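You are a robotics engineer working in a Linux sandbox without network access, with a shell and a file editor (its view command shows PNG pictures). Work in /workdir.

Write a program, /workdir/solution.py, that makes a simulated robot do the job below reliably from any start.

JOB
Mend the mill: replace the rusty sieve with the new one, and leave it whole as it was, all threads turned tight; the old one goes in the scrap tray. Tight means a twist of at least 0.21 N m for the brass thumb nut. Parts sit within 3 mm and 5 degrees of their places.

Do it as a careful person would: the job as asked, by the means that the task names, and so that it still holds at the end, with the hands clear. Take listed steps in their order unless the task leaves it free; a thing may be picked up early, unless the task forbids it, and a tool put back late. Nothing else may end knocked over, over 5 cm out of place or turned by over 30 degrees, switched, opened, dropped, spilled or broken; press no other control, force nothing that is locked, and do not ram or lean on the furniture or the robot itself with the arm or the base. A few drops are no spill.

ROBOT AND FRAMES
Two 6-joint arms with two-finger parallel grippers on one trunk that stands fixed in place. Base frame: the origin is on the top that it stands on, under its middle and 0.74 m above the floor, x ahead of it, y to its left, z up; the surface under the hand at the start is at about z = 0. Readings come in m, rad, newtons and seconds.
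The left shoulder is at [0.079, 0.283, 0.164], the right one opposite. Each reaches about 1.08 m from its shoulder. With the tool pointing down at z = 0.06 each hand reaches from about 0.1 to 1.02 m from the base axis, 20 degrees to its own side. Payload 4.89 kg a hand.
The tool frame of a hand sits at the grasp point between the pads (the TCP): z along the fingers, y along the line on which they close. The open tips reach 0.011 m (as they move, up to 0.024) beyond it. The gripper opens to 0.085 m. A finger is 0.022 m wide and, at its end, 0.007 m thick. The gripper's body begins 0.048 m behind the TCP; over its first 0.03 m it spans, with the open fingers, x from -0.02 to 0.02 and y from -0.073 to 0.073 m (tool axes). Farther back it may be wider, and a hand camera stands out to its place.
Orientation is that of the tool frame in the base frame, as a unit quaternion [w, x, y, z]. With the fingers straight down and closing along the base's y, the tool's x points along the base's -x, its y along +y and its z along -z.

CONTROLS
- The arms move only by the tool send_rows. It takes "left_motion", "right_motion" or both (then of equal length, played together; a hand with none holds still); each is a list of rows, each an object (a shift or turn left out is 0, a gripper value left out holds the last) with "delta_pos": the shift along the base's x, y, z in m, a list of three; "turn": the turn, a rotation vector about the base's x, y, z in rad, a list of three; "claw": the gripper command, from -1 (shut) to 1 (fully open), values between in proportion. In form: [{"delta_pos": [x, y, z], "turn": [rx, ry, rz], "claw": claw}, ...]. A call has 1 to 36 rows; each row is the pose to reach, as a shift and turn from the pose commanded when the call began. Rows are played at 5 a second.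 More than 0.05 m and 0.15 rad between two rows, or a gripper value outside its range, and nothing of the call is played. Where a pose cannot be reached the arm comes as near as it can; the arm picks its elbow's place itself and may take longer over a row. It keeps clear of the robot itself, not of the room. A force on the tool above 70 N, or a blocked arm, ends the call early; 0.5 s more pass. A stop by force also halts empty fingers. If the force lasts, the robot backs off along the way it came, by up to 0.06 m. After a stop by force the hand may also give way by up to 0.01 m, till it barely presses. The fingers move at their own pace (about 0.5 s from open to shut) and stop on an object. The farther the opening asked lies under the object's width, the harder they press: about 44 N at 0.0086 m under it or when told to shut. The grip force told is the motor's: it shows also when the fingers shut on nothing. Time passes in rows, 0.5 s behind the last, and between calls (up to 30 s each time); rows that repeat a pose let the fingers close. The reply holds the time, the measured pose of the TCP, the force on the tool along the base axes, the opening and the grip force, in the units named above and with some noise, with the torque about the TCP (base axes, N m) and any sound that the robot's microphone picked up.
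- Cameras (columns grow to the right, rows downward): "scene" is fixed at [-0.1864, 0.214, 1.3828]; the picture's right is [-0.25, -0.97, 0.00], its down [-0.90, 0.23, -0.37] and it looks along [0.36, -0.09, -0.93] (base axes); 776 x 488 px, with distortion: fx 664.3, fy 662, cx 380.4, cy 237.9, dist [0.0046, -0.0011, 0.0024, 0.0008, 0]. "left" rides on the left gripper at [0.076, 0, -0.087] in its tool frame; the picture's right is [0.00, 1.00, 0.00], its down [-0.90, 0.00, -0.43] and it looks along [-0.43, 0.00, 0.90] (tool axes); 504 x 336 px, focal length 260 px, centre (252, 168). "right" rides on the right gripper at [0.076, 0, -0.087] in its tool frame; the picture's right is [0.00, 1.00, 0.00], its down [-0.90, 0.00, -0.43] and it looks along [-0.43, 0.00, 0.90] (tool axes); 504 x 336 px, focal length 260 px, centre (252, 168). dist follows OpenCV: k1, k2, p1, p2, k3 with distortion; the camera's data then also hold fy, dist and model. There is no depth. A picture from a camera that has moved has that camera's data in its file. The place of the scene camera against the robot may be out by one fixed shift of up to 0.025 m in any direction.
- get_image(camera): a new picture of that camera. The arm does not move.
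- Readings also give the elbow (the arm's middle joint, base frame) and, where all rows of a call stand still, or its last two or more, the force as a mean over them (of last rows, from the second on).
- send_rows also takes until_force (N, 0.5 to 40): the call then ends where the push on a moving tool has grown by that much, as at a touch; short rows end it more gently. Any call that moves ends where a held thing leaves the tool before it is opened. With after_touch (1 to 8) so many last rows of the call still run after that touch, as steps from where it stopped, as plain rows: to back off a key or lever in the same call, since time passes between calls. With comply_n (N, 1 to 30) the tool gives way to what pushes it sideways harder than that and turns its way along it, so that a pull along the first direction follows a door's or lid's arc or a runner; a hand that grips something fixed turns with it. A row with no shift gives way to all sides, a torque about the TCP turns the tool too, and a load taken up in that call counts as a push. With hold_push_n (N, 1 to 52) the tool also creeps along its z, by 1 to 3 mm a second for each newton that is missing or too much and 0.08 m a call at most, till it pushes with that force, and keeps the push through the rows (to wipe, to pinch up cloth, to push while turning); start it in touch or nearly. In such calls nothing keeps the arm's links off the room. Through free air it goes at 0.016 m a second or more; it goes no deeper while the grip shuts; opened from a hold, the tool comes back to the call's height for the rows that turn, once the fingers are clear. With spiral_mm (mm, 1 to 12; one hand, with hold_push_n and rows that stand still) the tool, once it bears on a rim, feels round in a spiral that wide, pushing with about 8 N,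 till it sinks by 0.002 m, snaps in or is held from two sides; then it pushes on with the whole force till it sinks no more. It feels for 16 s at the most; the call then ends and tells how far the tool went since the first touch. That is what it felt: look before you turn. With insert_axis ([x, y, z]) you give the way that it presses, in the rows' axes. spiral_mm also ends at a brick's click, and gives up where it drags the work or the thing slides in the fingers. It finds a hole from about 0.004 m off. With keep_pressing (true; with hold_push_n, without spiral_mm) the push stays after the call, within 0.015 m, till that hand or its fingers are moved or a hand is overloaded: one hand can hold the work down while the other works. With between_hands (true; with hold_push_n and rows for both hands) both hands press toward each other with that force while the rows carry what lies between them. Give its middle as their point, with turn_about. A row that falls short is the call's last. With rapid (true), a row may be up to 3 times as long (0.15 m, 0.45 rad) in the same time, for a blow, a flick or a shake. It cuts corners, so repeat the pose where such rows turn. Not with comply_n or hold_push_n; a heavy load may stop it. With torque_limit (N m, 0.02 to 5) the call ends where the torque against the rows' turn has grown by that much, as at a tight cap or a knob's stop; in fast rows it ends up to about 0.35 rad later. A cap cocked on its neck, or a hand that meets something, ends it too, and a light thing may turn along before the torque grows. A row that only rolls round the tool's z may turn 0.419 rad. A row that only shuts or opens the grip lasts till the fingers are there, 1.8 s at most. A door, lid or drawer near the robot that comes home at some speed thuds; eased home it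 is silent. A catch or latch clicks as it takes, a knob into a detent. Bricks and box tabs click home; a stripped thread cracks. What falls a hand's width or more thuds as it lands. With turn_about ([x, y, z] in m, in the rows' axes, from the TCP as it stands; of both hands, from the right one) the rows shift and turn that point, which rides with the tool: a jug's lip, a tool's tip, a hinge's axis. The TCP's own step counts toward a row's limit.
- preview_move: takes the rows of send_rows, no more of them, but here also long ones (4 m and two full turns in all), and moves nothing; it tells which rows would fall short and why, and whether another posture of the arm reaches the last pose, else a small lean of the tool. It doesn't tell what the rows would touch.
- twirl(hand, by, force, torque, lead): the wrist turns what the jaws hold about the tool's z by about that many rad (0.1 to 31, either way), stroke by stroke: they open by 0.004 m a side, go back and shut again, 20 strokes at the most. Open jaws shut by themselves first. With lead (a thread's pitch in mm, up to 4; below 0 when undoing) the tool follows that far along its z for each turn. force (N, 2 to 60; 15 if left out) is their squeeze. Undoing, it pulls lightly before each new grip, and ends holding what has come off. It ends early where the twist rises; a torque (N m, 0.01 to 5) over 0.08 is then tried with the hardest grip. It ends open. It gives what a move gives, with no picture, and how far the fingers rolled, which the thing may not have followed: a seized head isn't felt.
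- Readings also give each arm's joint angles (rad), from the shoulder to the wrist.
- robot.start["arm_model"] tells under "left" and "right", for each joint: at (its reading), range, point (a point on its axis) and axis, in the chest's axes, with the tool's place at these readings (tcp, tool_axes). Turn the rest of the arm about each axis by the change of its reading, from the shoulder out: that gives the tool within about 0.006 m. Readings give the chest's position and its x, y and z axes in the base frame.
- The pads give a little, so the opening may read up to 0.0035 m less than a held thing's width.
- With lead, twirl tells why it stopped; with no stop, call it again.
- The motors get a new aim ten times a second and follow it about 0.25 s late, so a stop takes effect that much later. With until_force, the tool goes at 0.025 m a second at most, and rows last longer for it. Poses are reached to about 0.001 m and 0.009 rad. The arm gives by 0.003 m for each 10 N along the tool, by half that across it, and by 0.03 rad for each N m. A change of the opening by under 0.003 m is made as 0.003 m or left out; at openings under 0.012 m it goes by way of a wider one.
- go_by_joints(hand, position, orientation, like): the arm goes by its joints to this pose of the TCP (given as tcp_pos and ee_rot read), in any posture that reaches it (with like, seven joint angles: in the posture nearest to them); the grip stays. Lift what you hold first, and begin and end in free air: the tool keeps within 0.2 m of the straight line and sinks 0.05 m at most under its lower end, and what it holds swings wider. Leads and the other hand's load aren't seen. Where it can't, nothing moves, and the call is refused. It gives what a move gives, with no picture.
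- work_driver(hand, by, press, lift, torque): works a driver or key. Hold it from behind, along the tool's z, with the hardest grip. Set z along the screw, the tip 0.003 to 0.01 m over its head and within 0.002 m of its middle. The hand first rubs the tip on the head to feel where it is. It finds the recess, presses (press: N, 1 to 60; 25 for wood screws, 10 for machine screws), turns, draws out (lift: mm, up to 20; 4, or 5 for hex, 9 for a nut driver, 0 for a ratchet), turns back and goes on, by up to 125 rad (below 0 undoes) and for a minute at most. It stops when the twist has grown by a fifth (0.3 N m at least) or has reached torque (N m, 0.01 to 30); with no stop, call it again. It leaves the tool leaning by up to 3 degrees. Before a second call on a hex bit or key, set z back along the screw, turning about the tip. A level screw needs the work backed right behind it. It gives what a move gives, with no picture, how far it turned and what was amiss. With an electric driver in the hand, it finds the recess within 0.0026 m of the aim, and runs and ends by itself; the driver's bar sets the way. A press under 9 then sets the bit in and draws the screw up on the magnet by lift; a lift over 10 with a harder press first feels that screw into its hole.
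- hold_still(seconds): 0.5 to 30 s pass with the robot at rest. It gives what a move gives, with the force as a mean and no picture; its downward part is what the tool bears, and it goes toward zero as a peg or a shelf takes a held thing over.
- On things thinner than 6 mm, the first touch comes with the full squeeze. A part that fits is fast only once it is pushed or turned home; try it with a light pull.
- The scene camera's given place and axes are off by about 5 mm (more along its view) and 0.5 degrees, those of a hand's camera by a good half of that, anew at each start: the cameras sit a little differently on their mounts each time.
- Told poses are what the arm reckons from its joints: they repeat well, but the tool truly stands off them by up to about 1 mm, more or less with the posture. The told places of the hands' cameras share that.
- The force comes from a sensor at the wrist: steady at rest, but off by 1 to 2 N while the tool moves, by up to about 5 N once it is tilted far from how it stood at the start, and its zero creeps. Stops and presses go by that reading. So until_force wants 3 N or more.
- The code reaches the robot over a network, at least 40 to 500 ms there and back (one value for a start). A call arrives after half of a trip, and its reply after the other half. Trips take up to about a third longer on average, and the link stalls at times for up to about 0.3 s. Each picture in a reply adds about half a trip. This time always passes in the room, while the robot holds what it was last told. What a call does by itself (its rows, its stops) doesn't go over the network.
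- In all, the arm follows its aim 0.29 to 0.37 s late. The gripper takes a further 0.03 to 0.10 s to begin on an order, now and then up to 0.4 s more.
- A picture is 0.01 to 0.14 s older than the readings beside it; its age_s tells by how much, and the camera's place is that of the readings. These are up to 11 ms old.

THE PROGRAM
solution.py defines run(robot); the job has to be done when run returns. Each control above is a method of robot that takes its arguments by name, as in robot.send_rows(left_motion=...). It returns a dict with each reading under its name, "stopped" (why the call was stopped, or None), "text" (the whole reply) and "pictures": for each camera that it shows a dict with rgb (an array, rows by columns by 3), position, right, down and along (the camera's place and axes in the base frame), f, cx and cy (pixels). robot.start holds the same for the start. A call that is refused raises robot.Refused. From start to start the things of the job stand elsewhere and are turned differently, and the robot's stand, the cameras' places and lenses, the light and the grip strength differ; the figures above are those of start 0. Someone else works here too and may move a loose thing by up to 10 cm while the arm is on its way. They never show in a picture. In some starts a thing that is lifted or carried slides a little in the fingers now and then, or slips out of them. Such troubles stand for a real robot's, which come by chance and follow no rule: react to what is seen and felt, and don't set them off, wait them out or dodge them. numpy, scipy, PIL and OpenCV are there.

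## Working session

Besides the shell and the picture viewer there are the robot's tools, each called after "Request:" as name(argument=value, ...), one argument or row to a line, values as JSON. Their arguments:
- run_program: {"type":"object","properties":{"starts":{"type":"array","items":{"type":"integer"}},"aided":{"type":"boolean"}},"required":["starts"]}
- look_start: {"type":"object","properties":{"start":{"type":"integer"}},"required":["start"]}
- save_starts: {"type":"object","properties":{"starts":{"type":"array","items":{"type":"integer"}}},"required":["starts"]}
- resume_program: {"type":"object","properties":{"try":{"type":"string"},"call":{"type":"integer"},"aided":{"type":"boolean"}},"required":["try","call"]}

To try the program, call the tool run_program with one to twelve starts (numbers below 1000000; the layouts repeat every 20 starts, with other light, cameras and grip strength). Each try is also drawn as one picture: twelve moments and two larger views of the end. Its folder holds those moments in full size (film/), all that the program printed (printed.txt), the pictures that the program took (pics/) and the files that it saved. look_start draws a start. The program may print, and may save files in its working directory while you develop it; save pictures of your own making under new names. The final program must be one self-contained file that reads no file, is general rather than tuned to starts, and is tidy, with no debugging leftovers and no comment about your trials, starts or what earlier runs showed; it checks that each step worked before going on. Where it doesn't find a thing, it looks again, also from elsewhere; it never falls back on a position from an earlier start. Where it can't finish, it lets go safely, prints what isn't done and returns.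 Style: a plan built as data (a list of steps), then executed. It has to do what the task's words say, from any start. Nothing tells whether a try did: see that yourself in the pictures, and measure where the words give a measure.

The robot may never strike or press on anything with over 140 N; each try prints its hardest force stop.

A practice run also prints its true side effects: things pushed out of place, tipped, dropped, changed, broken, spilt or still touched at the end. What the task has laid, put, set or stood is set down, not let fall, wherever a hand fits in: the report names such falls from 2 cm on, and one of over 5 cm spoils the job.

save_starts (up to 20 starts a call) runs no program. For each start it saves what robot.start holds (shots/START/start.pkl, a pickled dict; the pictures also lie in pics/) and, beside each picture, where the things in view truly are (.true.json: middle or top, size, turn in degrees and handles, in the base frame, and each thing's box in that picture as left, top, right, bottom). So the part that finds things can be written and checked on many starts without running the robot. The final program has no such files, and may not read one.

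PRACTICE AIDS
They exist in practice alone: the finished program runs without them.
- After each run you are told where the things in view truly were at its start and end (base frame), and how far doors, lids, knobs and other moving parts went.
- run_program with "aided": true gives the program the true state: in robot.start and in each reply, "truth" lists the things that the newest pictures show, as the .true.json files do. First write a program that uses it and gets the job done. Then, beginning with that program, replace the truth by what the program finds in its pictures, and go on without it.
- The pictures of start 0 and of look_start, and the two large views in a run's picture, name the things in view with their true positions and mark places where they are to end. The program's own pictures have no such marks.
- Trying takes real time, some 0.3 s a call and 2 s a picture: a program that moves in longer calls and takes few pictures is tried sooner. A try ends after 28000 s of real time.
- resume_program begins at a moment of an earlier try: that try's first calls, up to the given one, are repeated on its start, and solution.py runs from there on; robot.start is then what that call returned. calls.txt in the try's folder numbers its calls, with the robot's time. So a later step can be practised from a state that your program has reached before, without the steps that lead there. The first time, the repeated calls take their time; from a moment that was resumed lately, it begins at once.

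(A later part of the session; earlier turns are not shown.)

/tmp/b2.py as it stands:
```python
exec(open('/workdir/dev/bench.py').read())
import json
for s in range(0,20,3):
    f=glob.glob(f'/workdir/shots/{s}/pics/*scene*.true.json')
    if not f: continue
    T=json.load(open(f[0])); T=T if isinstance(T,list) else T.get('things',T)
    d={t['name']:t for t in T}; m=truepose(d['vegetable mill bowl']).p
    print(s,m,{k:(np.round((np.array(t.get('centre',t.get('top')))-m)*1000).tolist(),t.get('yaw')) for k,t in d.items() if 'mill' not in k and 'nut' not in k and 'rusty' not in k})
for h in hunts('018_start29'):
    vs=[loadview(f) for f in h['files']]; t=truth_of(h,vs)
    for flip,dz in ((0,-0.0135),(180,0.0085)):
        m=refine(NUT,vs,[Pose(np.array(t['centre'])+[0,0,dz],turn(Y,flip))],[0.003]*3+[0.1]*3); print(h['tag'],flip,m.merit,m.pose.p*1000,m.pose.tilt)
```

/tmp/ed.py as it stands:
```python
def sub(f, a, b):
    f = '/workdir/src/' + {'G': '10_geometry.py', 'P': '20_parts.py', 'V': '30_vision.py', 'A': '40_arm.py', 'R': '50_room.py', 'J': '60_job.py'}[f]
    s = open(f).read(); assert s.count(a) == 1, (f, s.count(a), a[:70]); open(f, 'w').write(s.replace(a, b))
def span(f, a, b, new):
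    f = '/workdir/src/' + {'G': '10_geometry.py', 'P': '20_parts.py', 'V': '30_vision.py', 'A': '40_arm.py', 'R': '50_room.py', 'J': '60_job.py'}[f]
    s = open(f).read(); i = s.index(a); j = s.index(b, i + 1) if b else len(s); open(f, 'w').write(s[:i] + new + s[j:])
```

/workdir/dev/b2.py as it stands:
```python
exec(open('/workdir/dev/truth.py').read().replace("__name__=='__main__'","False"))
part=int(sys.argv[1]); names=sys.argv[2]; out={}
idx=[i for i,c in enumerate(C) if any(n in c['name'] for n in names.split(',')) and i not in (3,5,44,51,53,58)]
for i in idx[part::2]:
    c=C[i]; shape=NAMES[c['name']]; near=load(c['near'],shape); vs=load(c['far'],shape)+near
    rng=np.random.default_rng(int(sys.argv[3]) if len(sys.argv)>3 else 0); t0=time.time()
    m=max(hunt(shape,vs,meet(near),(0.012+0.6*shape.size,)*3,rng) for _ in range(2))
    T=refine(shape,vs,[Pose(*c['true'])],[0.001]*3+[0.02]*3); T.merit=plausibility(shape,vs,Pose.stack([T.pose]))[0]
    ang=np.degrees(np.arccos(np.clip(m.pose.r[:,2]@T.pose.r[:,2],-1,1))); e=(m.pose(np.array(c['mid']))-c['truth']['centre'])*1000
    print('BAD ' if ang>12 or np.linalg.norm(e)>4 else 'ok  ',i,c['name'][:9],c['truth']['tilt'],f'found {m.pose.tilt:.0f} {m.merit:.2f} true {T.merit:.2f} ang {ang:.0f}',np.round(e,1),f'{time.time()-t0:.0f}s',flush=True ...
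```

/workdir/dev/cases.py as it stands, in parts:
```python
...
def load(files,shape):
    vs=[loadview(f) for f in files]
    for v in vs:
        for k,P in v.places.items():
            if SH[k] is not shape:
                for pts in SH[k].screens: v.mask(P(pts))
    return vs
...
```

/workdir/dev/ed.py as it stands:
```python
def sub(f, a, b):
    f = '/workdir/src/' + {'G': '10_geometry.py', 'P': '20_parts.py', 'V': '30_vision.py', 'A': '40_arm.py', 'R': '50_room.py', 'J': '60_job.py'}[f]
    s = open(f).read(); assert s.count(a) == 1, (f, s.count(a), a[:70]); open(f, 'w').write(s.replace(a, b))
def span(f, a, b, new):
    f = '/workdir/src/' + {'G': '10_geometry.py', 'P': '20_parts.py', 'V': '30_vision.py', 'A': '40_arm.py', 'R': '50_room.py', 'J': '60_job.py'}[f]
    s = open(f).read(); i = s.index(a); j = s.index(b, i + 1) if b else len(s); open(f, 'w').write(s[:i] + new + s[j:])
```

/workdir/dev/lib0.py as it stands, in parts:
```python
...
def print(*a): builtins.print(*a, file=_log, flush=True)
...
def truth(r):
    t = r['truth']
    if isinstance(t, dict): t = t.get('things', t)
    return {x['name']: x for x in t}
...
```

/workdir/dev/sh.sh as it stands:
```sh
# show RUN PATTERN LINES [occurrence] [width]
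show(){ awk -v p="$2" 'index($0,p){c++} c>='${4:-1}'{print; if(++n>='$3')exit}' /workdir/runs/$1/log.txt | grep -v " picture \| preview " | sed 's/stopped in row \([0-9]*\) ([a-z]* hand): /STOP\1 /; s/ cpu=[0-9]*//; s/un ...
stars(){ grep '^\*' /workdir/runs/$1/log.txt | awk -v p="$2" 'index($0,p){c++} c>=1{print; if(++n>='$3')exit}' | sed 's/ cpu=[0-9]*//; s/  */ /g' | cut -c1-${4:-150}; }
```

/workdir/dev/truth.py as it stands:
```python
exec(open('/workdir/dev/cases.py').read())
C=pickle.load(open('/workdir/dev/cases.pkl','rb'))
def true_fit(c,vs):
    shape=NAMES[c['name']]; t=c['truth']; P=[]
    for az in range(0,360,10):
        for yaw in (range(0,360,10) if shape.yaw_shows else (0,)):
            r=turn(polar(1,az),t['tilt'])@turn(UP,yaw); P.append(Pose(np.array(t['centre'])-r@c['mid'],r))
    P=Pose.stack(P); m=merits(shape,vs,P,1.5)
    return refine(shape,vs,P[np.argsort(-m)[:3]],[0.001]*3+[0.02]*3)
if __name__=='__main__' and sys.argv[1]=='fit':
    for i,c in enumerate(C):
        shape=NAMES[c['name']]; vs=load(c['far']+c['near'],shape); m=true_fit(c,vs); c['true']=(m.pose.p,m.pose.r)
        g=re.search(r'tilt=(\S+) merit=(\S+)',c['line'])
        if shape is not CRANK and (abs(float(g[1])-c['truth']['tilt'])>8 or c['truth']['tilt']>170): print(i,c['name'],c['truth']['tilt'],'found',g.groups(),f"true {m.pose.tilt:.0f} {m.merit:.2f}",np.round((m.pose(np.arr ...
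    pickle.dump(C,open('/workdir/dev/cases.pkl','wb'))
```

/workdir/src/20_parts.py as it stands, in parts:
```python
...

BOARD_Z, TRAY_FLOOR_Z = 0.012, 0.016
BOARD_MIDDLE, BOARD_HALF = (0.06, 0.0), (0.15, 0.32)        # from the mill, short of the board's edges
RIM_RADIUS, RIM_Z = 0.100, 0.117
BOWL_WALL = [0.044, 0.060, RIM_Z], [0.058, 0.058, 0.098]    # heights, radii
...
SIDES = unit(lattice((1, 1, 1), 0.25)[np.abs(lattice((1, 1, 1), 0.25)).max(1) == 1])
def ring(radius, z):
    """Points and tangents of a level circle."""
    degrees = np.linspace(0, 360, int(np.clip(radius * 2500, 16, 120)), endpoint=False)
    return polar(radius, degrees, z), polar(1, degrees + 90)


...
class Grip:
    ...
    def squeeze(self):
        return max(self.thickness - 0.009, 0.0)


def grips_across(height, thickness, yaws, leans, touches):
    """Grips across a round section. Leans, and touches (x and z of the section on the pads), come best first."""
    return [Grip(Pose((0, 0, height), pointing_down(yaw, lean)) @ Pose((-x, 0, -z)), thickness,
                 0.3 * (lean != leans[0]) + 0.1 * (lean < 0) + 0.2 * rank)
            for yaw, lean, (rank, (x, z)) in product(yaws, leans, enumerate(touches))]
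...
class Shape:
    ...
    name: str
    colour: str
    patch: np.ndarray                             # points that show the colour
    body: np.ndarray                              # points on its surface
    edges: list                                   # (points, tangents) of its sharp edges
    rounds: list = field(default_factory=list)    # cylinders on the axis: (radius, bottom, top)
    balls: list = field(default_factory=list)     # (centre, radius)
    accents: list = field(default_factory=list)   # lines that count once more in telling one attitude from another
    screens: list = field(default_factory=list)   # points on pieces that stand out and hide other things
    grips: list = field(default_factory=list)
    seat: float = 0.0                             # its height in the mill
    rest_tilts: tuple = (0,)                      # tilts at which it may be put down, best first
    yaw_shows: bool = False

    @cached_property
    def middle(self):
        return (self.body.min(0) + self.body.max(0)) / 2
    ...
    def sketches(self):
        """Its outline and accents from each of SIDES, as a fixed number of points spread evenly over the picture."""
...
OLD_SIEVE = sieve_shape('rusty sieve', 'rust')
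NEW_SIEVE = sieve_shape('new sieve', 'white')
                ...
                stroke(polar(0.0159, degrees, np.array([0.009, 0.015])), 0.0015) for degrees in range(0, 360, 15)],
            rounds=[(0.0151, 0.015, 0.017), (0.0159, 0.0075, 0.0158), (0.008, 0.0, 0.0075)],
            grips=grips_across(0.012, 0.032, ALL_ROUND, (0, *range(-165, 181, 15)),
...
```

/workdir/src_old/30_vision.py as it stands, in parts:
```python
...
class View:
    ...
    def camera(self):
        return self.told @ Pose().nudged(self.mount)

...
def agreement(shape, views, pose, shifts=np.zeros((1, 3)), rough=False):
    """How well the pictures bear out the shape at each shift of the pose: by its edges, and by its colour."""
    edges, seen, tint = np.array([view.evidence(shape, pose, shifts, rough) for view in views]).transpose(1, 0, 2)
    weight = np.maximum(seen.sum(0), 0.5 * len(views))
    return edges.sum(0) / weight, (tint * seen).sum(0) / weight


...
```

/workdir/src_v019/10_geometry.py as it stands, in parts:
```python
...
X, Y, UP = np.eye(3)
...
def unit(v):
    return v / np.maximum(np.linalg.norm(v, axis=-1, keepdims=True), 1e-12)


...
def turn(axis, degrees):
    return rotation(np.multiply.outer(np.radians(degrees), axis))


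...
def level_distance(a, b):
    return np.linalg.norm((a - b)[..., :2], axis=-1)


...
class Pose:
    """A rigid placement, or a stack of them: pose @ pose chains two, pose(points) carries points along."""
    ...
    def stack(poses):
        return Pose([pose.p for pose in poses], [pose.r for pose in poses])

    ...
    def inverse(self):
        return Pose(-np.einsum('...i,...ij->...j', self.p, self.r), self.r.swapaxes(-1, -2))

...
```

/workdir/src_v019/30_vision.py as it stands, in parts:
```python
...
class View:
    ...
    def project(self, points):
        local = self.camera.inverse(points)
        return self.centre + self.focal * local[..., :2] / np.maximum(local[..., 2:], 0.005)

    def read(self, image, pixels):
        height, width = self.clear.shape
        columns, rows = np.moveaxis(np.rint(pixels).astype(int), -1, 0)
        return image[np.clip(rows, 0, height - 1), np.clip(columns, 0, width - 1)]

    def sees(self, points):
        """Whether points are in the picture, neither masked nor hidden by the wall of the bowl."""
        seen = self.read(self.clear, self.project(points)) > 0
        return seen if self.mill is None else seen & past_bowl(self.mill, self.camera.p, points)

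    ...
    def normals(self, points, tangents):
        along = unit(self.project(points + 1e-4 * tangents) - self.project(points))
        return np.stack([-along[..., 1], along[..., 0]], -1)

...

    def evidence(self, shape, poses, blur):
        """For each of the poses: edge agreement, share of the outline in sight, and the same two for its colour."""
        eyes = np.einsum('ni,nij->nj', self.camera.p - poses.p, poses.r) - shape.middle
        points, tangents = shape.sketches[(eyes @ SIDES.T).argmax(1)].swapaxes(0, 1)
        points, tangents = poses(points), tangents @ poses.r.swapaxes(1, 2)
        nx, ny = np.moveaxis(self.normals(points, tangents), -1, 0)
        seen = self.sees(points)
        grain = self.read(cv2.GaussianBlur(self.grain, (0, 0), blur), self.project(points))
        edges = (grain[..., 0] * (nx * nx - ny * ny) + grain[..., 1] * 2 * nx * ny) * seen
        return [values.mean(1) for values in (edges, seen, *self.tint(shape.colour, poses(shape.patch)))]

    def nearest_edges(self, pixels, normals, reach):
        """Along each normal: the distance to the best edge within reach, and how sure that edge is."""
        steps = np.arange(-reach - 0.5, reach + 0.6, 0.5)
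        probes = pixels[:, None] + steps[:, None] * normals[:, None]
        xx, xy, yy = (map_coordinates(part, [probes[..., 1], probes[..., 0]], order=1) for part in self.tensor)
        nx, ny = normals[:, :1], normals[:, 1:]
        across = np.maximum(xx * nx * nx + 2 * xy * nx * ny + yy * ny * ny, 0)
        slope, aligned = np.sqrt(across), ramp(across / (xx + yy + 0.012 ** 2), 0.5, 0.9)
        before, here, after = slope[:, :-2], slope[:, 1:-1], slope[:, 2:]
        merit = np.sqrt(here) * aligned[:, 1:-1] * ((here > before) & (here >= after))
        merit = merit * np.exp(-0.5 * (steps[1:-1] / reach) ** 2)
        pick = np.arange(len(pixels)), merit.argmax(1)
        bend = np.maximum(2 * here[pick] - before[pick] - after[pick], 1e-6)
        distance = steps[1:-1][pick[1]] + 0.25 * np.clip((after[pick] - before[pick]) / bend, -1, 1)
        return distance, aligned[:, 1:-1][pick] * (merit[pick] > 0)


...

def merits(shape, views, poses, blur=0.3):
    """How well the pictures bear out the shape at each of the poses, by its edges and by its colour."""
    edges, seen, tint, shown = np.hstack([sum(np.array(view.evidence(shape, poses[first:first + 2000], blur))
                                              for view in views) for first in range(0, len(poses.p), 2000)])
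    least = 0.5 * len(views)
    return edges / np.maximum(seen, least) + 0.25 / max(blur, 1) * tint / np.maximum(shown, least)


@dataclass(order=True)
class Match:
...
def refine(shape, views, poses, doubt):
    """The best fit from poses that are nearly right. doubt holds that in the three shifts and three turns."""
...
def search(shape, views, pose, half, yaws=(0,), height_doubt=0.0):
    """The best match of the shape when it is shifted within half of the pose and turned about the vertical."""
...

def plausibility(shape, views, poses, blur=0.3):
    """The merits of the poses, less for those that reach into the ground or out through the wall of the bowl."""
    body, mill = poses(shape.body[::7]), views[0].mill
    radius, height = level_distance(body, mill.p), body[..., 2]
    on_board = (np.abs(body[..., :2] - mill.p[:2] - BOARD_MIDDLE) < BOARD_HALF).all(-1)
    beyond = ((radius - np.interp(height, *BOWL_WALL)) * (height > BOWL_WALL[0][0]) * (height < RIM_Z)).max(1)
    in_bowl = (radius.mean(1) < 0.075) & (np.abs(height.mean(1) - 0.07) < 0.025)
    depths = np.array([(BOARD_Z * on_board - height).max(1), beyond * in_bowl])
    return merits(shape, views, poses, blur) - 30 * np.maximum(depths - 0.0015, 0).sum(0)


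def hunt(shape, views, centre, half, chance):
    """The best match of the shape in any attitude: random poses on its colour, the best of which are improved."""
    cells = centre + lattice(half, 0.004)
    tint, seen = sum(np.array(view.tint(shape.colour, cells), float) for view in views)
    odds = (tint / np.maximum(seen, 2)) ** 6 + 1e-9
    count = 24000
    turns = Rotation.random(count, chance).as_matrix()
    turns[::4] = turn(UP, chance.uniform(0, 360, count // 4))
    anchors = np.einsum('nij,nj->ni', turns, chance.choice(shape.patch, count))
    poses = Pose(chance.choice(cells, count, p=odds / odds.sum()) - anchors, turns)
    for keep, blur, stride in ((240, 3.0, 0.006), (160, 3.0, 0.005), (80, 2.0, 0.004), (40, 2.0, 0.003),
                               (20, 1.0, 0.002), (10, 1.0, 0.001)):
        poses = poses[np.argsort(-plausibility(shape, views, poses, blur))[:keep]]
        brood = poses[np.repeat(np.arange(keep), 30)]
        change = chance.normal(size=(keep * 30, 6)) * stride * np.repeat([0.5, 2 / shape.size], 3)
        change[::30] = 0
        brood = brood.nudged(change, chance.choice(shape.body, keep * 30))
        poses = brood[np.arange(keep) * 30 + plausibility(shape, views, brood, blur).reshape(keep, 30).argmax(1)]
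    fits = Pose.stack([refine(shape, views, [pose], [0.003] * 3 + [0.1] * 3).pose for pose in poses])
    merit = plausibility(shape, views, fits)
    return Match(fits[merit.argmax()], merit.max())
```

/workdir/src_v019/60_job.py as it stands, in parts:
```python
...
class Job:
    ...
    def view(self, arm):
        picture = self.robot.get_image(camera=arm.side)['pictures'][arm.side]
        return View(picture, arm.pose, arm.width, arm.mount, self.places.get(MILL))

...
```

```bash
cd /workdir && . dev/sh.sh; show 019_start32 "hunt near rusty" 26; echo; grep -n '!!!!!' runs/019_start42/log.txt | head -3; show 019_start42 "hunt near thumb" 22
```

```text
* hunt near rusty sieve p=[272.8 -43.1 83.6] yaw=163.1 tilt=142.5 merit=0.96 ERR=[ -4.4 -15.1 -15.9] trueyaw=-86.0 truetilt=38
* choose right margin 0.002 thick 0.004 cost 3.42 take 23/55 leave 87/60 exits 3 rusty sieve p=[ 422.9 -177.1 39. ] yaw=-36.3 tilt=30.0 merit=0.00
#269 [543] r [284.8 -65.2 214.5] yaw=135/0 w=84.8 F=[0.6, -0.4, -0.4] Mz=-0.01 
#270 [548] r [351.2 -94.9 214.9] yaw=23/55 w=22.0 F=[-2.4, 0.1, -1.2] Mz=-0.11 
* confirm rusty sieve p=[272.4 -43. 84.1] yaw=163.0 tilt=142.9 merit=0.88 ERR=[ -4.8 -14.9 -15.5] trueyaw=-86.0 truetilt=38
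#272 [550] r [351.1 -94.9 214.9] yaw=23/55 w=22.0 F=[-2.5, 0.1, -0.9] Mz=-0.13 
#273 [554] r [350.6 -94.9 132.7] yaw=23/55 w=22.0 F=[-2.3, 0.1, -1.0] Mz=-0.11 {'uf': 6} 
* confirm rusty sieve p=[273. -43.3 84.1] yaw=162.9 tilt=142.5 merit=0.89 ERR=[ -4.3 -15.3 -15.4] trueyaw=-86.0 truetilt=38
#275 [555] r [351.3 -96.3 132.7] yaw=23/55 w=22.0 F=[-2.5, 0.1, -1.4] Mz=-0.1 
#276 [558] r [321.8 -80.8 110.4] yaw=23/55 w=22.0 F=[-2.0, -0.2, -1.2] Mz=-0.12 {'uf': 5} 
#277 [560] r [319.3 -53.6 133.1] yaw=23/55 w=22.4 F=[-1.1, -1.1, -1.8] Mz=-0.12 {'uf': 6} 
#278 [562] r [319.3 -54. 133.1] yaw=22/55 w=7.6 F=[-2.4, 0.0, -1.0] Mz=-0.12 
* confirm rusty sieve p=[273.1 -29. 98.6] yaw=176.1 tilt=127.9 merit=0.25 ERR=[ 4.2 -36.4 -30.8] trueyaw=-86.0 truetilt=47
#280 [564] r [318.5 -53.7 133.9] yaw=22/54 w=7.6 F=[-2.5, -0.4, -7.1] Mz=-0.15 {'uf': 5} STOP3 the force on the tool changed 
#281 [566] r [319.2 -53.5 134. ] yaw=23/55 w=7.6 F=[-2.5, 0.0, -7.0] Mz=-0.14 {'uf': 5} 
#282 [567] r [319.9 -54.4 139.5] yaw=23/56 w=7.6 F=[-2.3, 0.3, -7.2] Mz=-0.11 {'uf': 5} 
#283 [569] r [333.3 -68. 139.3] yaw=23/56 w=7.2 F=[-2.6, 0.5, -7.1] Mz=-0.06 {'uf': 5} 
#284 [575] r [333.1 -68.3 243.9] yaw=23/56 w=5.6 F=[-2.5, -0.2, -7.5] Mz=-0.14 {'uf': 5} 
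#285 [580] r [ 369.2 -175.6 226.6] yaw=88/60 w=4.8 F=[3.5, -1.2, -2.6] Mz=0.09 
#286 [582] r [ 369. -177.9 195.5] yaw=87/62 w=4.8 F=[4.0, -1.4, -2.8] Mz=0.13 STOP4 the force on the tool passed stops so far: 1, the hardest at 85 N
#287 [583] r [ 368.5 -178.5 195. ] yaw=87/62 w=4.8 F=[4.5, -2.2, -1.3] Mz=0.19 {'uf': 4} STOP2 the force on the tool changed stops so far: 1, the hard
#288 [584] r [ 368.7 -178.7 195.1] yaw=87/62 w=4.8 F=[4.2, -2.0, -2.0] Mz=0.17 {'uf': 3.5} STOP2 the force on the tool changed stops so far: 1, the ha
#289 [585] r [ 367.6 -178.3 196.4] yaw=86/62 w=23.2 F=[2.6, -1.9, 5.1] Mz=0.06 stops so far: 1, the hardest at 85 N

105:* !!!!! unscrew the thumb nut: the thumb nut slipped out of the fingers cpu=5
150:* !!!!! lay the thumb nut aside: the right hand was held up on its way cpu=29
216:* !!!!! lay the thumb nut aside: the right hand was held up on its way cpu=59
* hunt near thumb nut p=[309.7 -45.3 51. ] yaw=144.9 tilt=3.9 merit=0.77 ERR=[ 0.1 -1.7 -3.5] trueyaw=60.0 truetilt=179
* ===== lay the thumb nut aside
* choose right margin 0.005 thick 0.02 cost 0.30 take 92/30 leave 67/33 exits 1 crank p=[ 459.3 -219.1 61.1] yaw=-134.2 tilt=60.0 merit=0.00
#128 [288] r [293.6 19.5 215.1] yaw=92/30 w=38.1 F=[0.6, -0.3, 0.8] Mz=-0.05 
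* confirm crank p=[294.8 -6.6 54. ] yaw=-84.5 tilt=0.0 merit=0.79 ERR=[ 1.5 -0.5 -0. ] trueyaw=-85.0 truetilt=1
#130 [290] r [292.7 19.7 214.9] yaw=95/30 w=38.1 F=[0.8, -0.3, 1.4] Mz=-0.06 
#131 [294] r [292.7 19.6 149.2] yaw=95/30 w=38.1 F=[0.6, 0.8, 1.2] Mz=-0.03 {'uf': 6} 
* confirm crank p=[294.6 -7.5 54. ] yaw=-84.4 tilt=0.0 merit=0.78 ERR=[ 1.3 -1.4 -0. ] trueyaw=-85.0 truetilt=1
#133 [296] r [292.5 18.8 148.4] yaw=95/30 w=38.1 F=[0.4, 0.5, 1.3] Mz=-0.03 
#134 [299] r [293.9 -1.7 114.3] yaw=95/30 w=38.1 F=[0.2, 0.6, 0.9] Mz=0.0 {'uf': 5} 
#135 [300] r [294. -1.7 114.4] yaw=95/30 w=20.1 F=[-0.1, 1.1, 0.4] Mz=0.02 
* confirm crank p=[294.5 -8. 54. ] yaw=-84.5 tilt=0.0 merit=0.89 ERR=[ 0.1 -1.9 -0. ] trueyaw=-84.0 truetilt=1
#137 [307] r [294.3 -1.2 226.4] yaw=95/30 w=20.1 F=[0.4, 0.7, -1.2] Mz=-0.04 {'uf': 5} 
#138 [310] r [ 466.8 -184.5 226.1] yaw=62/30 w=20.1 F=[0.1, 1.1, -0.1] Mz=0.02 
#139 [316] r [ 467. -184.2 110. ] yaw=62/29 w=19.5 F=[-0.2, 0.3, 2.0] Mz=0.02 {'uf': 5} STOP14 the force on the tool change 
* !!!!! lay the thumb nut aside: the right hand was held up on its way
* choose right margin 0.005 thick 0.02 cost 0.30 take 62/29 leave 62/30 exits 1 crank p=[ 416. -163.8 12. ] yaw=-118.0 tilt=0.0 merit=0.00
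#141 [318] r [ 466.6 -184.1 111.1] yaw=62/29 w=19.5 F=[0.1, 0.8, 0.2] Mz=0.02 {'uf': 5} 
#142 [320] r [ 419.3 -158.8 110.8] yaw=62/30 w=20.1 F=[2.2, -1.7, 0.1] Mz=-0.1 
```

```bash
cd /workdir && grep -H '^\* held' runs/01[789]_start*/log.txt | python3 -c "
import sys,re,numpy as np
n=0
for l in sys.stdin:
    n+=1
    d=np.array(re.search(r'held \[(.*?)\]',l)[1].split(),float); m=float(re.search(r'merit=(\S+)',l)[1]); t=re.search(r'truetilt=(\S+)',l)
    if abs(d).max()>2 or m<0.6 or (t and float(t[1])>2): print(re.sub(' +',' ',l[5:16]+l[l.index('*'):].strip())[:170])
print(n)"; grep -i "side effects\|slid" runs/019_start42/printed.txt | head -3; ls runs/019_start42 | grep -v "png\|pkl"
```

```text
018_start25* held [-0.7 3.5 3.7] crank p=[242.4 60.2 169.4] yaw=-92.2 tilt=0.2 merit=0.55 ERR=[-1.4 2.2 4.4] trueyaw=-91.0 truetilt=4 cpu=99
018_start25* held [ 1.4 -1.2 -2.3] thumb nut p=[244.5 53.1 186.6] yaw=-150.3 tilt=0.4 merit=0.99 ERR=[ 1.4 -1.9 -2.9] trueyaw=52.0 truetilt=0 cpu=100
019_start35* held [-3.1 -2.1 2.8] thumb nut p=[294.3 21.1 168.9] yaw=-179.8 tilt=0.4 merit=0.74 ERR=[-1.7 -2. 2.4] trueyaw=-17.0 truetilt=180 cpu=137
019_start35* held [ 0.8 0.5 -5.1] thumb nut p=[303. 23.7 160.1] yaw=90.0 tilt=0.3 merit=0.69 ERR=[ 1.9 0.7 -5.4] trueyaw=-18.0 truetilt=180 cpu=162
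019_start35* held [-2.1 -1.1 6.2] thumb nut p=[300. 21.9 196. ] yaw=-179.9 tilt=0.3 merit=0.76 ERR=[-2. -5.1 6.5] trueyaw=-5.0 truetilt=180 cpu=188
019_start35* held [ 1.2 0.1 -5.1] thumb nut p=[302.6 23.6 160.6] yaw=-29.6 tilt=0.1 merit=0.69 ERR=[ 1.7 0.6 -5.9] trueyaw=-10.0 truetilt=179 cpu=215
019_start35* held [-1. -2.6 0.7] thumb nut p=[301.1 22.1 190.7] yaw=29.8 tilt=0.2 merit=0.85 ERR=[ 0.1 -2.9 1.2] trueyaw=-44.0 truetilt=180 cpu=240
019_start35* held [-3.9 0.1 3.7] thumb nut p=[299. 24.5 194. ] yaw=-179.8 tilt=0.1 merit=0.80 ERR=[-3. 0.5 3.5] trueyaw=-43.0 truetilt=180 cpu=268
019_start35* held [-1.5 -2.8 6.4] thumb nut p=[301.1 21.5 172.4] yaw=-29.7 tilt=0.3 merit=0.79 ERR=[-0.9 -4.5 5.9] trueyaw=-69.0 truetilt=180 cpu=297
019_start35* held [-0.9 -1.9 -0.3] thumb nut p=[296.1 24.2 189.3] yaw=-90.0 tilt=0.4 merit=0.77 ERR=[ 0.1 -1.9 -0.2] trueyaw=-53.0 truetilt=180 cpu=355
019_start36* held [0.9 0.3 0.1] crank p=[239.5 14.2 165.3] yaw=-88.9 tilt=0.3 merit=0.50 ERR=[ 0.6 -0.6 0.3] trueyaw=-88.0 truetilt=0 cpu=341
019_start40* held [-0.2 -2.5 -0.8] crank p=[239.5 16.7 164.2] yaw=-87.5 tilt=0.1 merit=0.75 ERR=[-0.8 -1.2 -0.7] trueyaw=-88.0 truetilt=0 cpu=119
019_start43* held [ 0.7 -1.9 0.7] crank p=[241.6 60.5 166.1] yaw=-92.1 tilt=0.7 merit=0.48 ERR=[-0.5 -1. -0. ] trueyaw=-91.0 truetilt=1 cpu=172
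019_start43* held [-2.5 1.6 6.3] thumb nut p=[239.4 61.9 172. ] yaw=29.9 tilt=0.5 merit=0.78 ERR=[-4.6 1.8 6.5] trueyaw=75.0 truetilt=180 cpu=173
019_start43* held [-0.6 0.5 1.2] thumb nut p=[240.6 61.9 175.5] yaw=30.3 tilt=0.2 merit=0.77 ERR=[-5.4 1.9 7. ] trueyaw=76.0 truetilt=180 cpu=173
47
calls.txt
film
log.txt
pics
printed.txt
solution.py
```

```bash
cd /workdir && . dev/sh.sh; show 019_start34 "hunt near rusty" 20; grep -h '^\* mill' runs/01[89]_start*/log.txt | sed 's/.*merit=\([0-9.]*\).*/\1/' | sort -n | uniq -c | tr -s ' \n' ' '; grep -h '^\* hover' runs/01[89]_start*/log.txt | sed 's/.*merit=\([0-9.]*\).*/\1/' | sort -n | head -8 | tr '\n' ' '; grep -l "thick 0.004" runs/01[789]*/log.txt
```

```text
* hunt near rusty sieve p=[ 238.7 -187.8 42.3] yaw=46.7 tilt=177.6 merit=1.11 ERR=[-0.2 1.7 2.4] trueyaw=118.0 truetilt=180
#318 [661] r [ 245.7 -193.4 215.5] yaw=135/0 w=85.3 F=[0.9, 0.2, -1.1] Mz=0.02 
#319 [665] r [ 419.8 -420.2 360.3] yaw=-0/0 w=85.3 F=[0.4, 0.4, -0.5] Mz=0.02 
 1 0.24 1 0.25 1 0.26 4 0.27 3 0.28 5 0.29 5 0.30 6 0.31 5 0.32 2 0.34 2 0.35 2 0.37 3 0.38 3 0.39 4 0.40 2 0.41 1 0.42 2 0.43 2 0.46 4 0.49 1 0.50 1 0.53 1 0.74 1 0.75 2 0.81 4 0.82 3 0.83 8 0.84 15 0.85 8 0.86 3 0.87 6 0.88 11 0.89 16 0.90 15 0.91 12 0.92 11 0.93 20 0.94 7 0.95 3 0.97 3 0.98 4 0.99 9 1.00 5 1.01 2 1.02 2 1.03 2 1.04 2 1.05 2 1.06 2 1.07 2 1.08 2 1.09 1 1.10 1 1.13 0.74 0.75 0.76 0.76 0.78 0.78 0.85 0.85 runs/019_start32/log.txt
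runs/019_start34/log.txt
runs/019_start41/log.txt
```

```bash
cd /workdir && . dev/sh.sh; show 019_start34 "thick 0.004" 16; echo ...; show 019_start34 "thick 0.004" 16 2 | tail -7;  echo ...; show 019_start34 "thick 0.004" 16 3 | tail -7; grep -n "hunt near new" -A3 runs/018_start31/log.txt | cut -c1-150 | head -5; cat dev/u8.py | head -30
```

```text
* choose right margin 0.002 thick 0.004 cost 3.75 take 46/53 leave 148/60 exits 1 rusty sieve p=[397.5 18.2 39. ] yaw=148.4 tilt=30.0 merit=0.00
#351 [677] r [ 306.8 -251.1 216.1] yaw=46/53 w=21.5 F=[-0.5, 0.8, -0.5] Mz=0.01 
* confirm rusty sieve p=[ 239.8 -189.5 41.5] yaw=46.7 tilt=178.7 merit=1.10 ERR=[0.9 0.3 1.5] trueyaw=118.0 truetilt=180
#353 [678] r [ 309. -253.9 215.6] yaw=46/54 w=21.5 F=[-1.7, 1.4, -1.1] Mz=-0.03 
#354 [684] r [ 308.9 -253.8 80.2] yaw=46/54 w=21.5 F=[-0.9, 1.5, -0.2] Mz=0.05 {'uf': 6} 
* confirm rusty sieve p=[ 239.5 -188.9 42.1] yaw=46.8 tilt=179.2 merit=0.96 ERR=[0.6 1. 2.1] trueyaw=118.0 truetilt=180
#356 [687] r [ 285.5 -232.4 58.6] yaw=47/54 w=21.2 F=[-1.3, 1.7, 1.6] Mz=-0.01 {'uf': 5} STOP6 the force on the tool changed 
#357 [691] r [ 268.5 -216.5 106.9] yaw=47/54 w=21.5 F=[-1.0, 1.8, -1.1] Mz=0.05 {'uf': 6} 
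#358 [692] r [ 268.6 -216.5 106.9] yaw=47/54 w=0.0 F=[-1.0, 1.5, -1.0] Mz=0.03 
* confirm rusty sieve p=[ 230.4 -181. 73.3] yaw=46.8 tilt=144.4 merit=0.46 ERR=[-3.5 3.2 35.5] trueyaw=119.0 truetilt=180
#360 [696] r [ 268.6 -216.4 157.5] yaw=47/54 w=0.0 F=[-1.7, 1.5, -1.2] Mz=-0.04 {'uf': 5} 
#361 [702] r [369.3 -26.3 150.3] yaw=149/60 w=0.0 F=[-0.8, 1.6, 1.6] Mz=-0.17 
#362 [704] r [370. -25.9 107.4] yaw=149/60 w=0.0 F=[-0.3, 1.7, 1.4] Mz=-0.12 
...
#468 [844] r [ 281.1 -273.8 76.2] yaw=25/55 w=22.3 F=[-1.4, 2.1, 0.4] Mz=-0.04 
#469 [847] r [ 267.3 -245.1 53.4] yaw=25/55 w=22.3 F=[-1.0, 0.6, -0.5] Mz=-0.09 {'uf': 5} 
#470 [848] r [ 268. -244. 53.3] yaw=25/55 w=22.3 F=[-1.4, 1.2, -0.3] Mz=-0.1 
#471 [852] r [ 258.1 -223.3 106.6] yaw=25/55 w=22.3 F=[-1.1, 1.9, -0.9] Mz=-0.05 {'uf': 6} 
#472 [853] r [ 258.1 -223.3 106.5] yaw=25/54 w=0.0 F=[-1.1, 2.1, -1.2] Mz=-0.04 
* confirm rusty sieve p=[ 236.4 -176.5 73.1] yaw=-14.8 tilt=145.5 merit=0.42 ERR=[-2.9 1.3 35.3] trueyaw=126.0 truetilt=180
#474 [856] r [ 257.9 -223.3 157.1] yaw=25/54 w=0.0 F=[-2.1, 0.7, -1.2] Mz=-0.21 {'uf': 5} 
...
#574 [1006] r [ 146.4 -167.7 77.4] yaw=81/55 w=22.3 F=[0.9, -0.1, 1.1] Mz=0.06 hardest press of base, trunk or arm so far: 78 N stops so far: 1
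#575 [1008] r [ 177.6 -172.8 53.9] yaw=81/55 w=22.3 F=[0.3, -0.5, 0.9] Mz=0.12 {'uf': 5} hardest press of base, trunk or arm so far: 78 N stops so far
#576 [1012] r [ 201.6 -177. 106.8] yaw=81/55 w=22.3 F=[0.5, -0.2, 0.6] Mz=0.07 {'uf': 6} hardest press of base, trunk or arm so far: 78 N stops so far
#577 [1014] r [ 201.8 -176.6 106.7] yaw=81/55 w=0.0 F=[0.5, -0.1, 0.7] Mz=0.08 hardest press of base, trunk or arm so far: 78 N stops so far: 1
* confirm rusty sieve p=[ 252.6 -185.4 73.4] yaw=-138.9 tilt=144.2 merit=0.36 ERR=[-2.2 -0.1 35.7] trueyaw=126.0 truetilt=180
#579 [1017] r [ 201.7 -176.7 160.2] yaw=81/55 w=0.0 F=[1.5, -0.8, -0.3] Mz=0.12 {'uf': 5} hardest press of base, trunk or arm so far: 78 N stops so fa
#580 [1022] r [413.7 -33.9 149.7] yaw=14/59 w=0.0 F=[-1.5, 1.8, -0.3] Mz=-0.13 hardest press of base, trunk or arm so far: 78 N stops so far: 1
216:* hunt near new sieve p=[249.2 228.3  40.4] yaw=81.1 tilt=156.2 merit=0.95 ERR=[-0.2 -0.6  2.4] trueyaw=88.0 truetilt=154 cpu=24
217-#194 preview left hand would fall short: row 1, 2, 3, 4, 5, 6, 7 (row 1: the arm would meet the robot's body; short by 0.031 m and 0.279 rad; anot
218-#195 preview left hand would fall short: row 1, 2, 3, 4, 5, 6, 7 (row 1: the arm would meet the robot's body; short by 0.031 m and 0.279 rad; anot
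219-#196 preview left hand would fall short: row 1, 2, 3, 4, 5, 6, 7 (row 1: the arm would meet the robot's body; short by 0.031 m and 0.279 rad; anot
exec(open('/tmp/u4.py').read().split("if __name__")[0])
rng=np.random.default_rng(0)
def base(crank=True,nut=True,old=True):
    j=fakejob(); o=j.room.origin
    if crank: j.places[CRANK]=upright(o+[0.14,-0.25,0.012],-90)
    if nut: j.places[NUT]=Pose(o+[0.12,-0.12,0.012])
    if old: j.places[OLD_SIEVE]=Pose(j.places[TRAY].p)
    return j,o
j,o=base(0,0,0); show(j,'nominal nut',NUT)
j,o=base(0,1,0); show(j,'nominal crank',CRANK)
for k in range(5):
    j,o=base(); j.places[NEW_SIEVE]=lying(NEW_SIEVE,o+polar(rng.uniform(0.16,0.21),rng.uniform(90,120)),rng.uniform(0,360),154); show(j,'upside-down sieve',NEW_SIEVE)
for az in (100,-100,180,20):
    j,o=base(); j.places[NEW_SIEVE]=Pose(o+polar(0.0425,az,0.085),turn(UP,az)@turn(Y,139)); show(j,f'sieve in bowl {az}',NEW_SIEVE)
for k in range(6):
    j,o=base(1,1,0); j.places[NUT]=Pose(o+[0.14,0.2,0.012]); j.places[CRANK]=lying(CRANK,o+polar(rng.uniform(0.18,0.24),rng.uniform(-70,-40)),rng.uniform(0,360),116,rng.choice([-60,60])); show(j,'crank on side',CRANK)
for tilt in (0,180,180,44,135):
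    j,o=base(1,0,0); j.places[NUT]=lying(NUT,o+polar(0.04,rng.uniform(0,360)),rng.uniform(0,360),tilt)+0.039*UP; show(j,f'nut on sieve {tilt}',NUT)
for tilt in (0,180,135):
    j,o=base(1,0,0); j.places[NUT]=lying(NUT,j.places[CRANK](polar(0.033,40)),rng.uniform(0,360),tilt)+0.002*UP; show(j,f'nut on blade {tilt}',NUT)
for r,tilt in ((0.13,180),(0.09,0),(0.09,180),(0.05,0),(0.05,180)):
    j,o=base(0,0,0); j.places[NUT]=lying(NUT,o+polar(r,-42),rng.uniform(0,360),tilt); show(j,f'nut by mill {r} {tilt}',NUT)
```

```bash
cd /workdir; for f in runs/01[789]_start*/log.txt; do n=$(grep -n -m1 "hardest press\|hardest at" $f | cut -d: -f1); [ -n "$n" ] && { echo "== $f"; head -$n $f | grep -v " picture \| preview " | tail -3 | sed 's/stopped in row \([0-9]*\) ([a-z]* hand): /STOP\1 /; s/ cpu=[0-9]*//; s/until_force/uf/; s/  */ /g' | cut -c1-230; }; done
```

```text
== runs/019_start32/log.txt
#284 [575] r [333.1 -68.3 243.9] yaw=23/56 w=5.6 F=[-2.5, -0.2, -7.5] Mz=-0.14 {'uf': 5} 
#285 [580] r [ 369.2 -175.6 226.6] yaw=88/60 w=4.8 F=[3.5, -1.2, -2.6] Mz=0.09 
#286 [582] r [ 369. -177.9 195.5] yaw=87/62 w=4.8 F=[4.0, -1.4, -2.8] Mz=0.13 STOP4 the force on the tool passed stops so far: 1, the hardest at 85 N
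== runs/019_start34/log.txt
#476 [866] r [383. -32. 106.8] yaw=163/61 w=0.0 F=[-0.9, 2.2, 0.7] Mz=-0.16 
#477 [868] r [384. -32.2 81.3] yaw=163/61 w=0.0 F=[-0.9, 1.9, 1.9] Mz=-0.16 {'uf': 4} 
#478 [871] r [382.8 -28.1 84. ] yaw=163/61 w=0.0 F=[-1.0, 1.8, -0.6] Mz=-0.18 {'uf': 3.5} STOP9 the arm was blocked (hand on the right wrist leant on something, up to 79 N hardest press of base, trunk or arm so far: 78 N stops so 
```

```bash
cd /workdir && cat > /tmp/f3.py <<'E'
exec(open('/workdir/dev/truth.py').read().replace("__name__=='__main__'","False"))
from collections import defaultdict
R=defaultdict(list)
for i,c in enumerate(C):
    if i in (3,5,44,58): continue
    shape=NAMES[c['name']]; vs=load(c['far']+c['near'],shape); P=Pose.stack([Pose(*c['true'])])
    for s in {shape,*( (OLD_SIEVE,NEW_SIEVE) if 'sieve' in c['name'] else ())}:
        e=sum(np.array(v.evidence(s,P,0.3))[:,0] for v in vs); R[c['name'],s.name].append((round(e[2]/max(e[3],4),2),i))
for k,v in R.items(): print(k,sorted(v)[:9],'max',max(v))
E
python3 /tmp/f3.py | sed 's/np.float64//g; s/[()]//g'
```

```text
'brass thumb nut', 'thumb nut' [0.61, 1, 0.65, 40, 0.66, 39, 0.66, 53, 0.67, 14, 0.67, 32, 0.69, 2, 0.69, 31, 0.69, 57] max 1.0, 6
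'new sieve', 'rusty sieve' [0.0, 4, 0.0, 8, 0.0, 11, 0.0, 12, 0.0, 15, 0.0, 28, 0.0, 29, 0.0, 51] max 0.0, 51
'new sieve', 'new sieve' [0.45, 51, 0.55, 4, 0.63, 28, 0.77, 12, 0.94, 15, 0.98, 11, 1.0, 8, 1.0, 29] max 1.0, 29
'rusty sieve', 'rusty sieve' [0.81, 55, 0.84, 7, 0.89, 48, 0.9, 47, 0.98, 10, 0.99, 18, 1.0, 24, 1.0, 25, 1.0, 26] max 1.0, 56
'rusty sieve', 'new sieve' [0.0, 7, 0.0, 18, 0.0, 24, 0.0, 25, 0.0, 26, 0.0, 56, 0.01, 10, 0.01, 48, 0.02, 47] max 0.07, 55
'mill crank', 'crank' [0.66, 45, 0.81, 19, 0.86, 54, 0.9, 37, 0.9, 41, 0.91, 17, 0.93, 9, 0.94, 46, 0.95, 21] max 1.0, 23
```

```bash
cd /workdir && cat > /tmp/e.py <<'E'
exec(open('/workdir/dev/ed.py').read())
# ---- parts
sub('P',"""    screens: list = field(default_factory=list) ""","""    blanks: list = field(default_factory=list)    # lines on its plain top, where an edge speaks against the attitude
    screens: list = field(default_factory=list) """)
sub('P',"""            rounds=[(0.0151, 0.015, 0.017)""","""            blanks=[ring(0.0095, 0.017)],
            rounds=[(0.0151, 0.015, 0.017)""")
sub('P',"BOARD_Z, TRAY_FLOOR_Z = 0.012, 0.016\n","BOARD_Z, TRAY_FLOOR_Z = 0.012, 0.016\nTRUNK_RADIUS = 0.12\n")
sub('P',"""        return max(self.thickness - 0.009, 0.0)
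""","""        return max(self.thickness - 0.009, 0.0)

    def hoisted(self, shape, pose):
        \"\"\"Where the part is when the jaws shut. Hoisted, it still bears on what bore it.\"\"\"
        raised = pose @ self.hoist
        return raised + (pose(shape.body)[:, 2].min() - raised(shape.body)[:, 2].min()) * UP
""")
# ---- vision
span('V',"    def evidence(self","    def nearest_edges",'''    def agreement(self, poses, points, tangents, blur):
        """How well edges run along the lines at each of the poses, and the share of these that is in sight."""
        points, tangents = poses(points), tangents @ poses.r.swapaxes(1, 2)
        nx, ny = np.moveaxis(self.normals(points, tangents), -1, 0)
        seen = self.sees(points)
        grain = self.read(cv2.GaussianBlur(self.grain, (0, 0), blur), self.project(points))
        return ((grain[..., 0] * (nx * nx - ny * ny) + grain[..., 1] * 2 * nx * ny) * seen).mean(1), seen.mean(1)

    def evidence(self, shape, poses, blur):
        """For each of the poses: the agreement of the outline and its share in sight, and the same for the colour."""
        eyes = poses.inverse([self.camera.p])[:, 0] - shape.middle
        lines = shape.sketches[(eyes @ SIDES.T).argmax(1)].swapaxes(0, 1)
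        tint, shown = self.tint(shape.colour, poses(shape.patch))
        return np.array([*self.agreement(poses, *lines, blur), tint.mean(1), shown.mean(1)])

    def blemish(self, shape, poses):
        """For each of the poses: how much of an edge shows where the shape is plain."""
        facing = unit(poses.inverse([self.camera.p])[:, 0])[:, 2] > 0.5
        return facing * sum(self.agreement(poses, *line, 0.3)[0] for line in shape.blanks)

''')
span('V',"def merits(","@dataclass(order=True)",'''def merits(shape, views, poses, blur=0.3, least_tint=0.0):
    """How well the pictures bear out the shape at each of the poses, by its edges and by its colour."""
    batches = (poses[first:first + 2000] for first in range(0, len(poses.p), 2000))
    sums = np.hstack([sum(view.evidence(shape, batch, blur) for view in views) for batch in batches])
    edges, tint = sums[::2] / np.maximum(sums[1::2], 0.5 * len(views))
    return edges + (0.25 * tint - 1.5 * np.maximum(least_tint - tint, 0)) / max(blur, 1)


''')
span('V',"def plausibility(","def hunt(",'''def plausibility(shape, views, poses, blur=0.3):
    """The merits of the poses, less for those that reach into the ground, the robot or the wall of the bowl."""
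    body, mill = poses(shape.body[::7]), views[0].mill
    radius, height = level_distance(body, mill.p), body[..., 2]
    on_board = (np.abs(body[..., :2] - mill.p[:2] - BOARD_MIDDLE) < BOARD_HALF).all(-1)
    beyond = ((radius - np.interp(height, *BOWL_WALL)) * (height > BOWL_WALL[0][0]) * (height < RIM_Z)).max(1)
    in_bowl = (radius.mean(1) < 0.075) & (np.abs(height.mean(1) - 0.07) < 0.025)
    depths = np.array([(BOARD_Z * on_board - height).max(1), beyond * in_bowl,
                       TRUNK_RADIUS - level_distance(body, 0).min(1)])
    return merits(shape, views, poses, blur, least_tint=0.35) - 30 * np.maximum(depths - 0.0015, 0).sum(0)


''')
span('V',"    fits = Pose.stack([refine(shape, views, [pose], [0.003] * 3 + [0.1] * 3)",None,'''
    def fitted(poses):
        return [refine(shape, views, [pose], [0.003] * 3 + [0.1] * 3).pose for pose in poses]

    def best(fits):
        poses = Pose.stack(fits)
        merit = plausibility(shape, views, poses) - np.mean([view.blemish(shape, poses) for view in views], 0)
        return Match(fits[merit.argmax()], merit.max())

    pose, waist = best(fitted(poses)).pose, shape.patch[:, 2].mean()
    return best([pose, *fitted(pose @ Pose((2 * waist + step) * UP, turn(X, 180)) for step in (-0.004, 0, 0.004))])
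''')
E
python3 /tmp/e.py && sed -i "s/T.merit=plausibility(shape,vs,Pose.stack(\[T.pose\]))\[0\]/T.merit=(plausibility(shape,vs,Pose.stack([T.pose]))-np.mean([v.blemish(shape,Pose.stack([T.pose])) for v in vs],0))[0]/; s/for _ in range(2))/for _ in range(1))/" dev/b2.py && (python3 dev/b2.py 0 nut > /tmp/o0 & python3 dev/b2.py 1 nut > /tmp/o1; wait); sort -k3,3 -k5,5n /tmp/o0 /tmp/o1 | sed 's/  */ /g'
```

```text
ok 2 brass thu 0 found 3 0.84 true 0.81 ang 1 [-0.7 -0.6 -0.2] 19s
ok 35 brass thu 0 found 5 0.90 true 0.91 ang 2 [ 0.6 -0.9 -0.8] 20s
ok 43 brass thu 0 found 2 0.91 true 0.87 ang 1 [ 0.5 -1.2 -0.4] 20s
ok 50 brass thu 0 found 2 0.88 true 0.88 ang 1 [-1.1 -0.4 -0.7] 20s
ok 6 brass thu 0 found 6 0.93 true 0.91 ang 6 [1.6 0.9 0.8] 20s
ok 62 brass thu 0 found 3 0.87 true 0.84 ang 1 [ 0.5 1.3 -0.4] 12s
ok 49 brass thu 1 found 5 0.96 true 0.91 ang 3 [-1.3 -0.3 -0.6] 21s
ok 1 brass thu 18 found 15 0.89 true 0.88 ang 6 [ 1.9 -0.3 0.4] 19s
ok 34 brass thu 89 found 87 0.68 true 0.65 ang 2 [ 1.5 -1. -0.3] 21s
ok 40 brass thu 90 found 87 0.58 true 0.58 ang 3 [-0.4 -0.6 1.8] 21s
ok 60 brass thu 90 found 90 0.74 true 0.69 ang 2 [0.5 0.7 0.2] 20s
ok 61 brass thu 90 found 90 0.77 true 0.77 ang 0 [ 0.7 0.4 -0.2] 22s
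ok 0 brass thu 133 found 139 0.81 true 0.79 ang 5 [-0.5 -0.8 0.8] 20s
ok 57 brass thu 136 found 143 0.78 true 0.71 ang 6 [1.1 1. 0.6] 23s
ok 14 brass thu 137 found 140 0.78 true 0.72 ang 3 [ 2.1 -0.5 -0.4] 19s
ok 13 brass thu 179 found 172 0.66 true 0.67 ang 7 [ 0.7 -1.7 1.6] 19s
ok 31 brass thu 179 found 175 0.66 true 0.69 ang 3 [0.7 0.1 0. ] 20s
ok 32 brass thu 179 found 179 0.68 true 0.64 ang 4 [0.6 0.9 0.1] 20s
ok 39 brass thu 179 found 176 0.75 true 0.77 ang 2 [0.7 0.1 1. ] 19s
ok 52 brass thu 179 found 176 0.63 true 0.66 ang 3 [ 0.5 -1.6 0.8] 21s
ok 59 brass thu 179 found 176 0.67 true 0.67 ang 1 [0.7 0.8 0.5] 20s
ok 16 brass thu 180 found 177 0.80 true 0.80 ang 3 [-0. -0.7 -0. ] 21s
ok 27 brass thu 180 found 179 0.93 true 0.91 ang 0 [ 1.6 0.6 -0.7] 20s
ok 30 brass thu 180 found 179 0.85 true 0.85 ang 0 [0.8 0.6 0. ] 19s
ok 33 brass thu 180 found 178 0.83 true 0.85 ang 1 [ 0.7 0.7 -0.1] 20s
```

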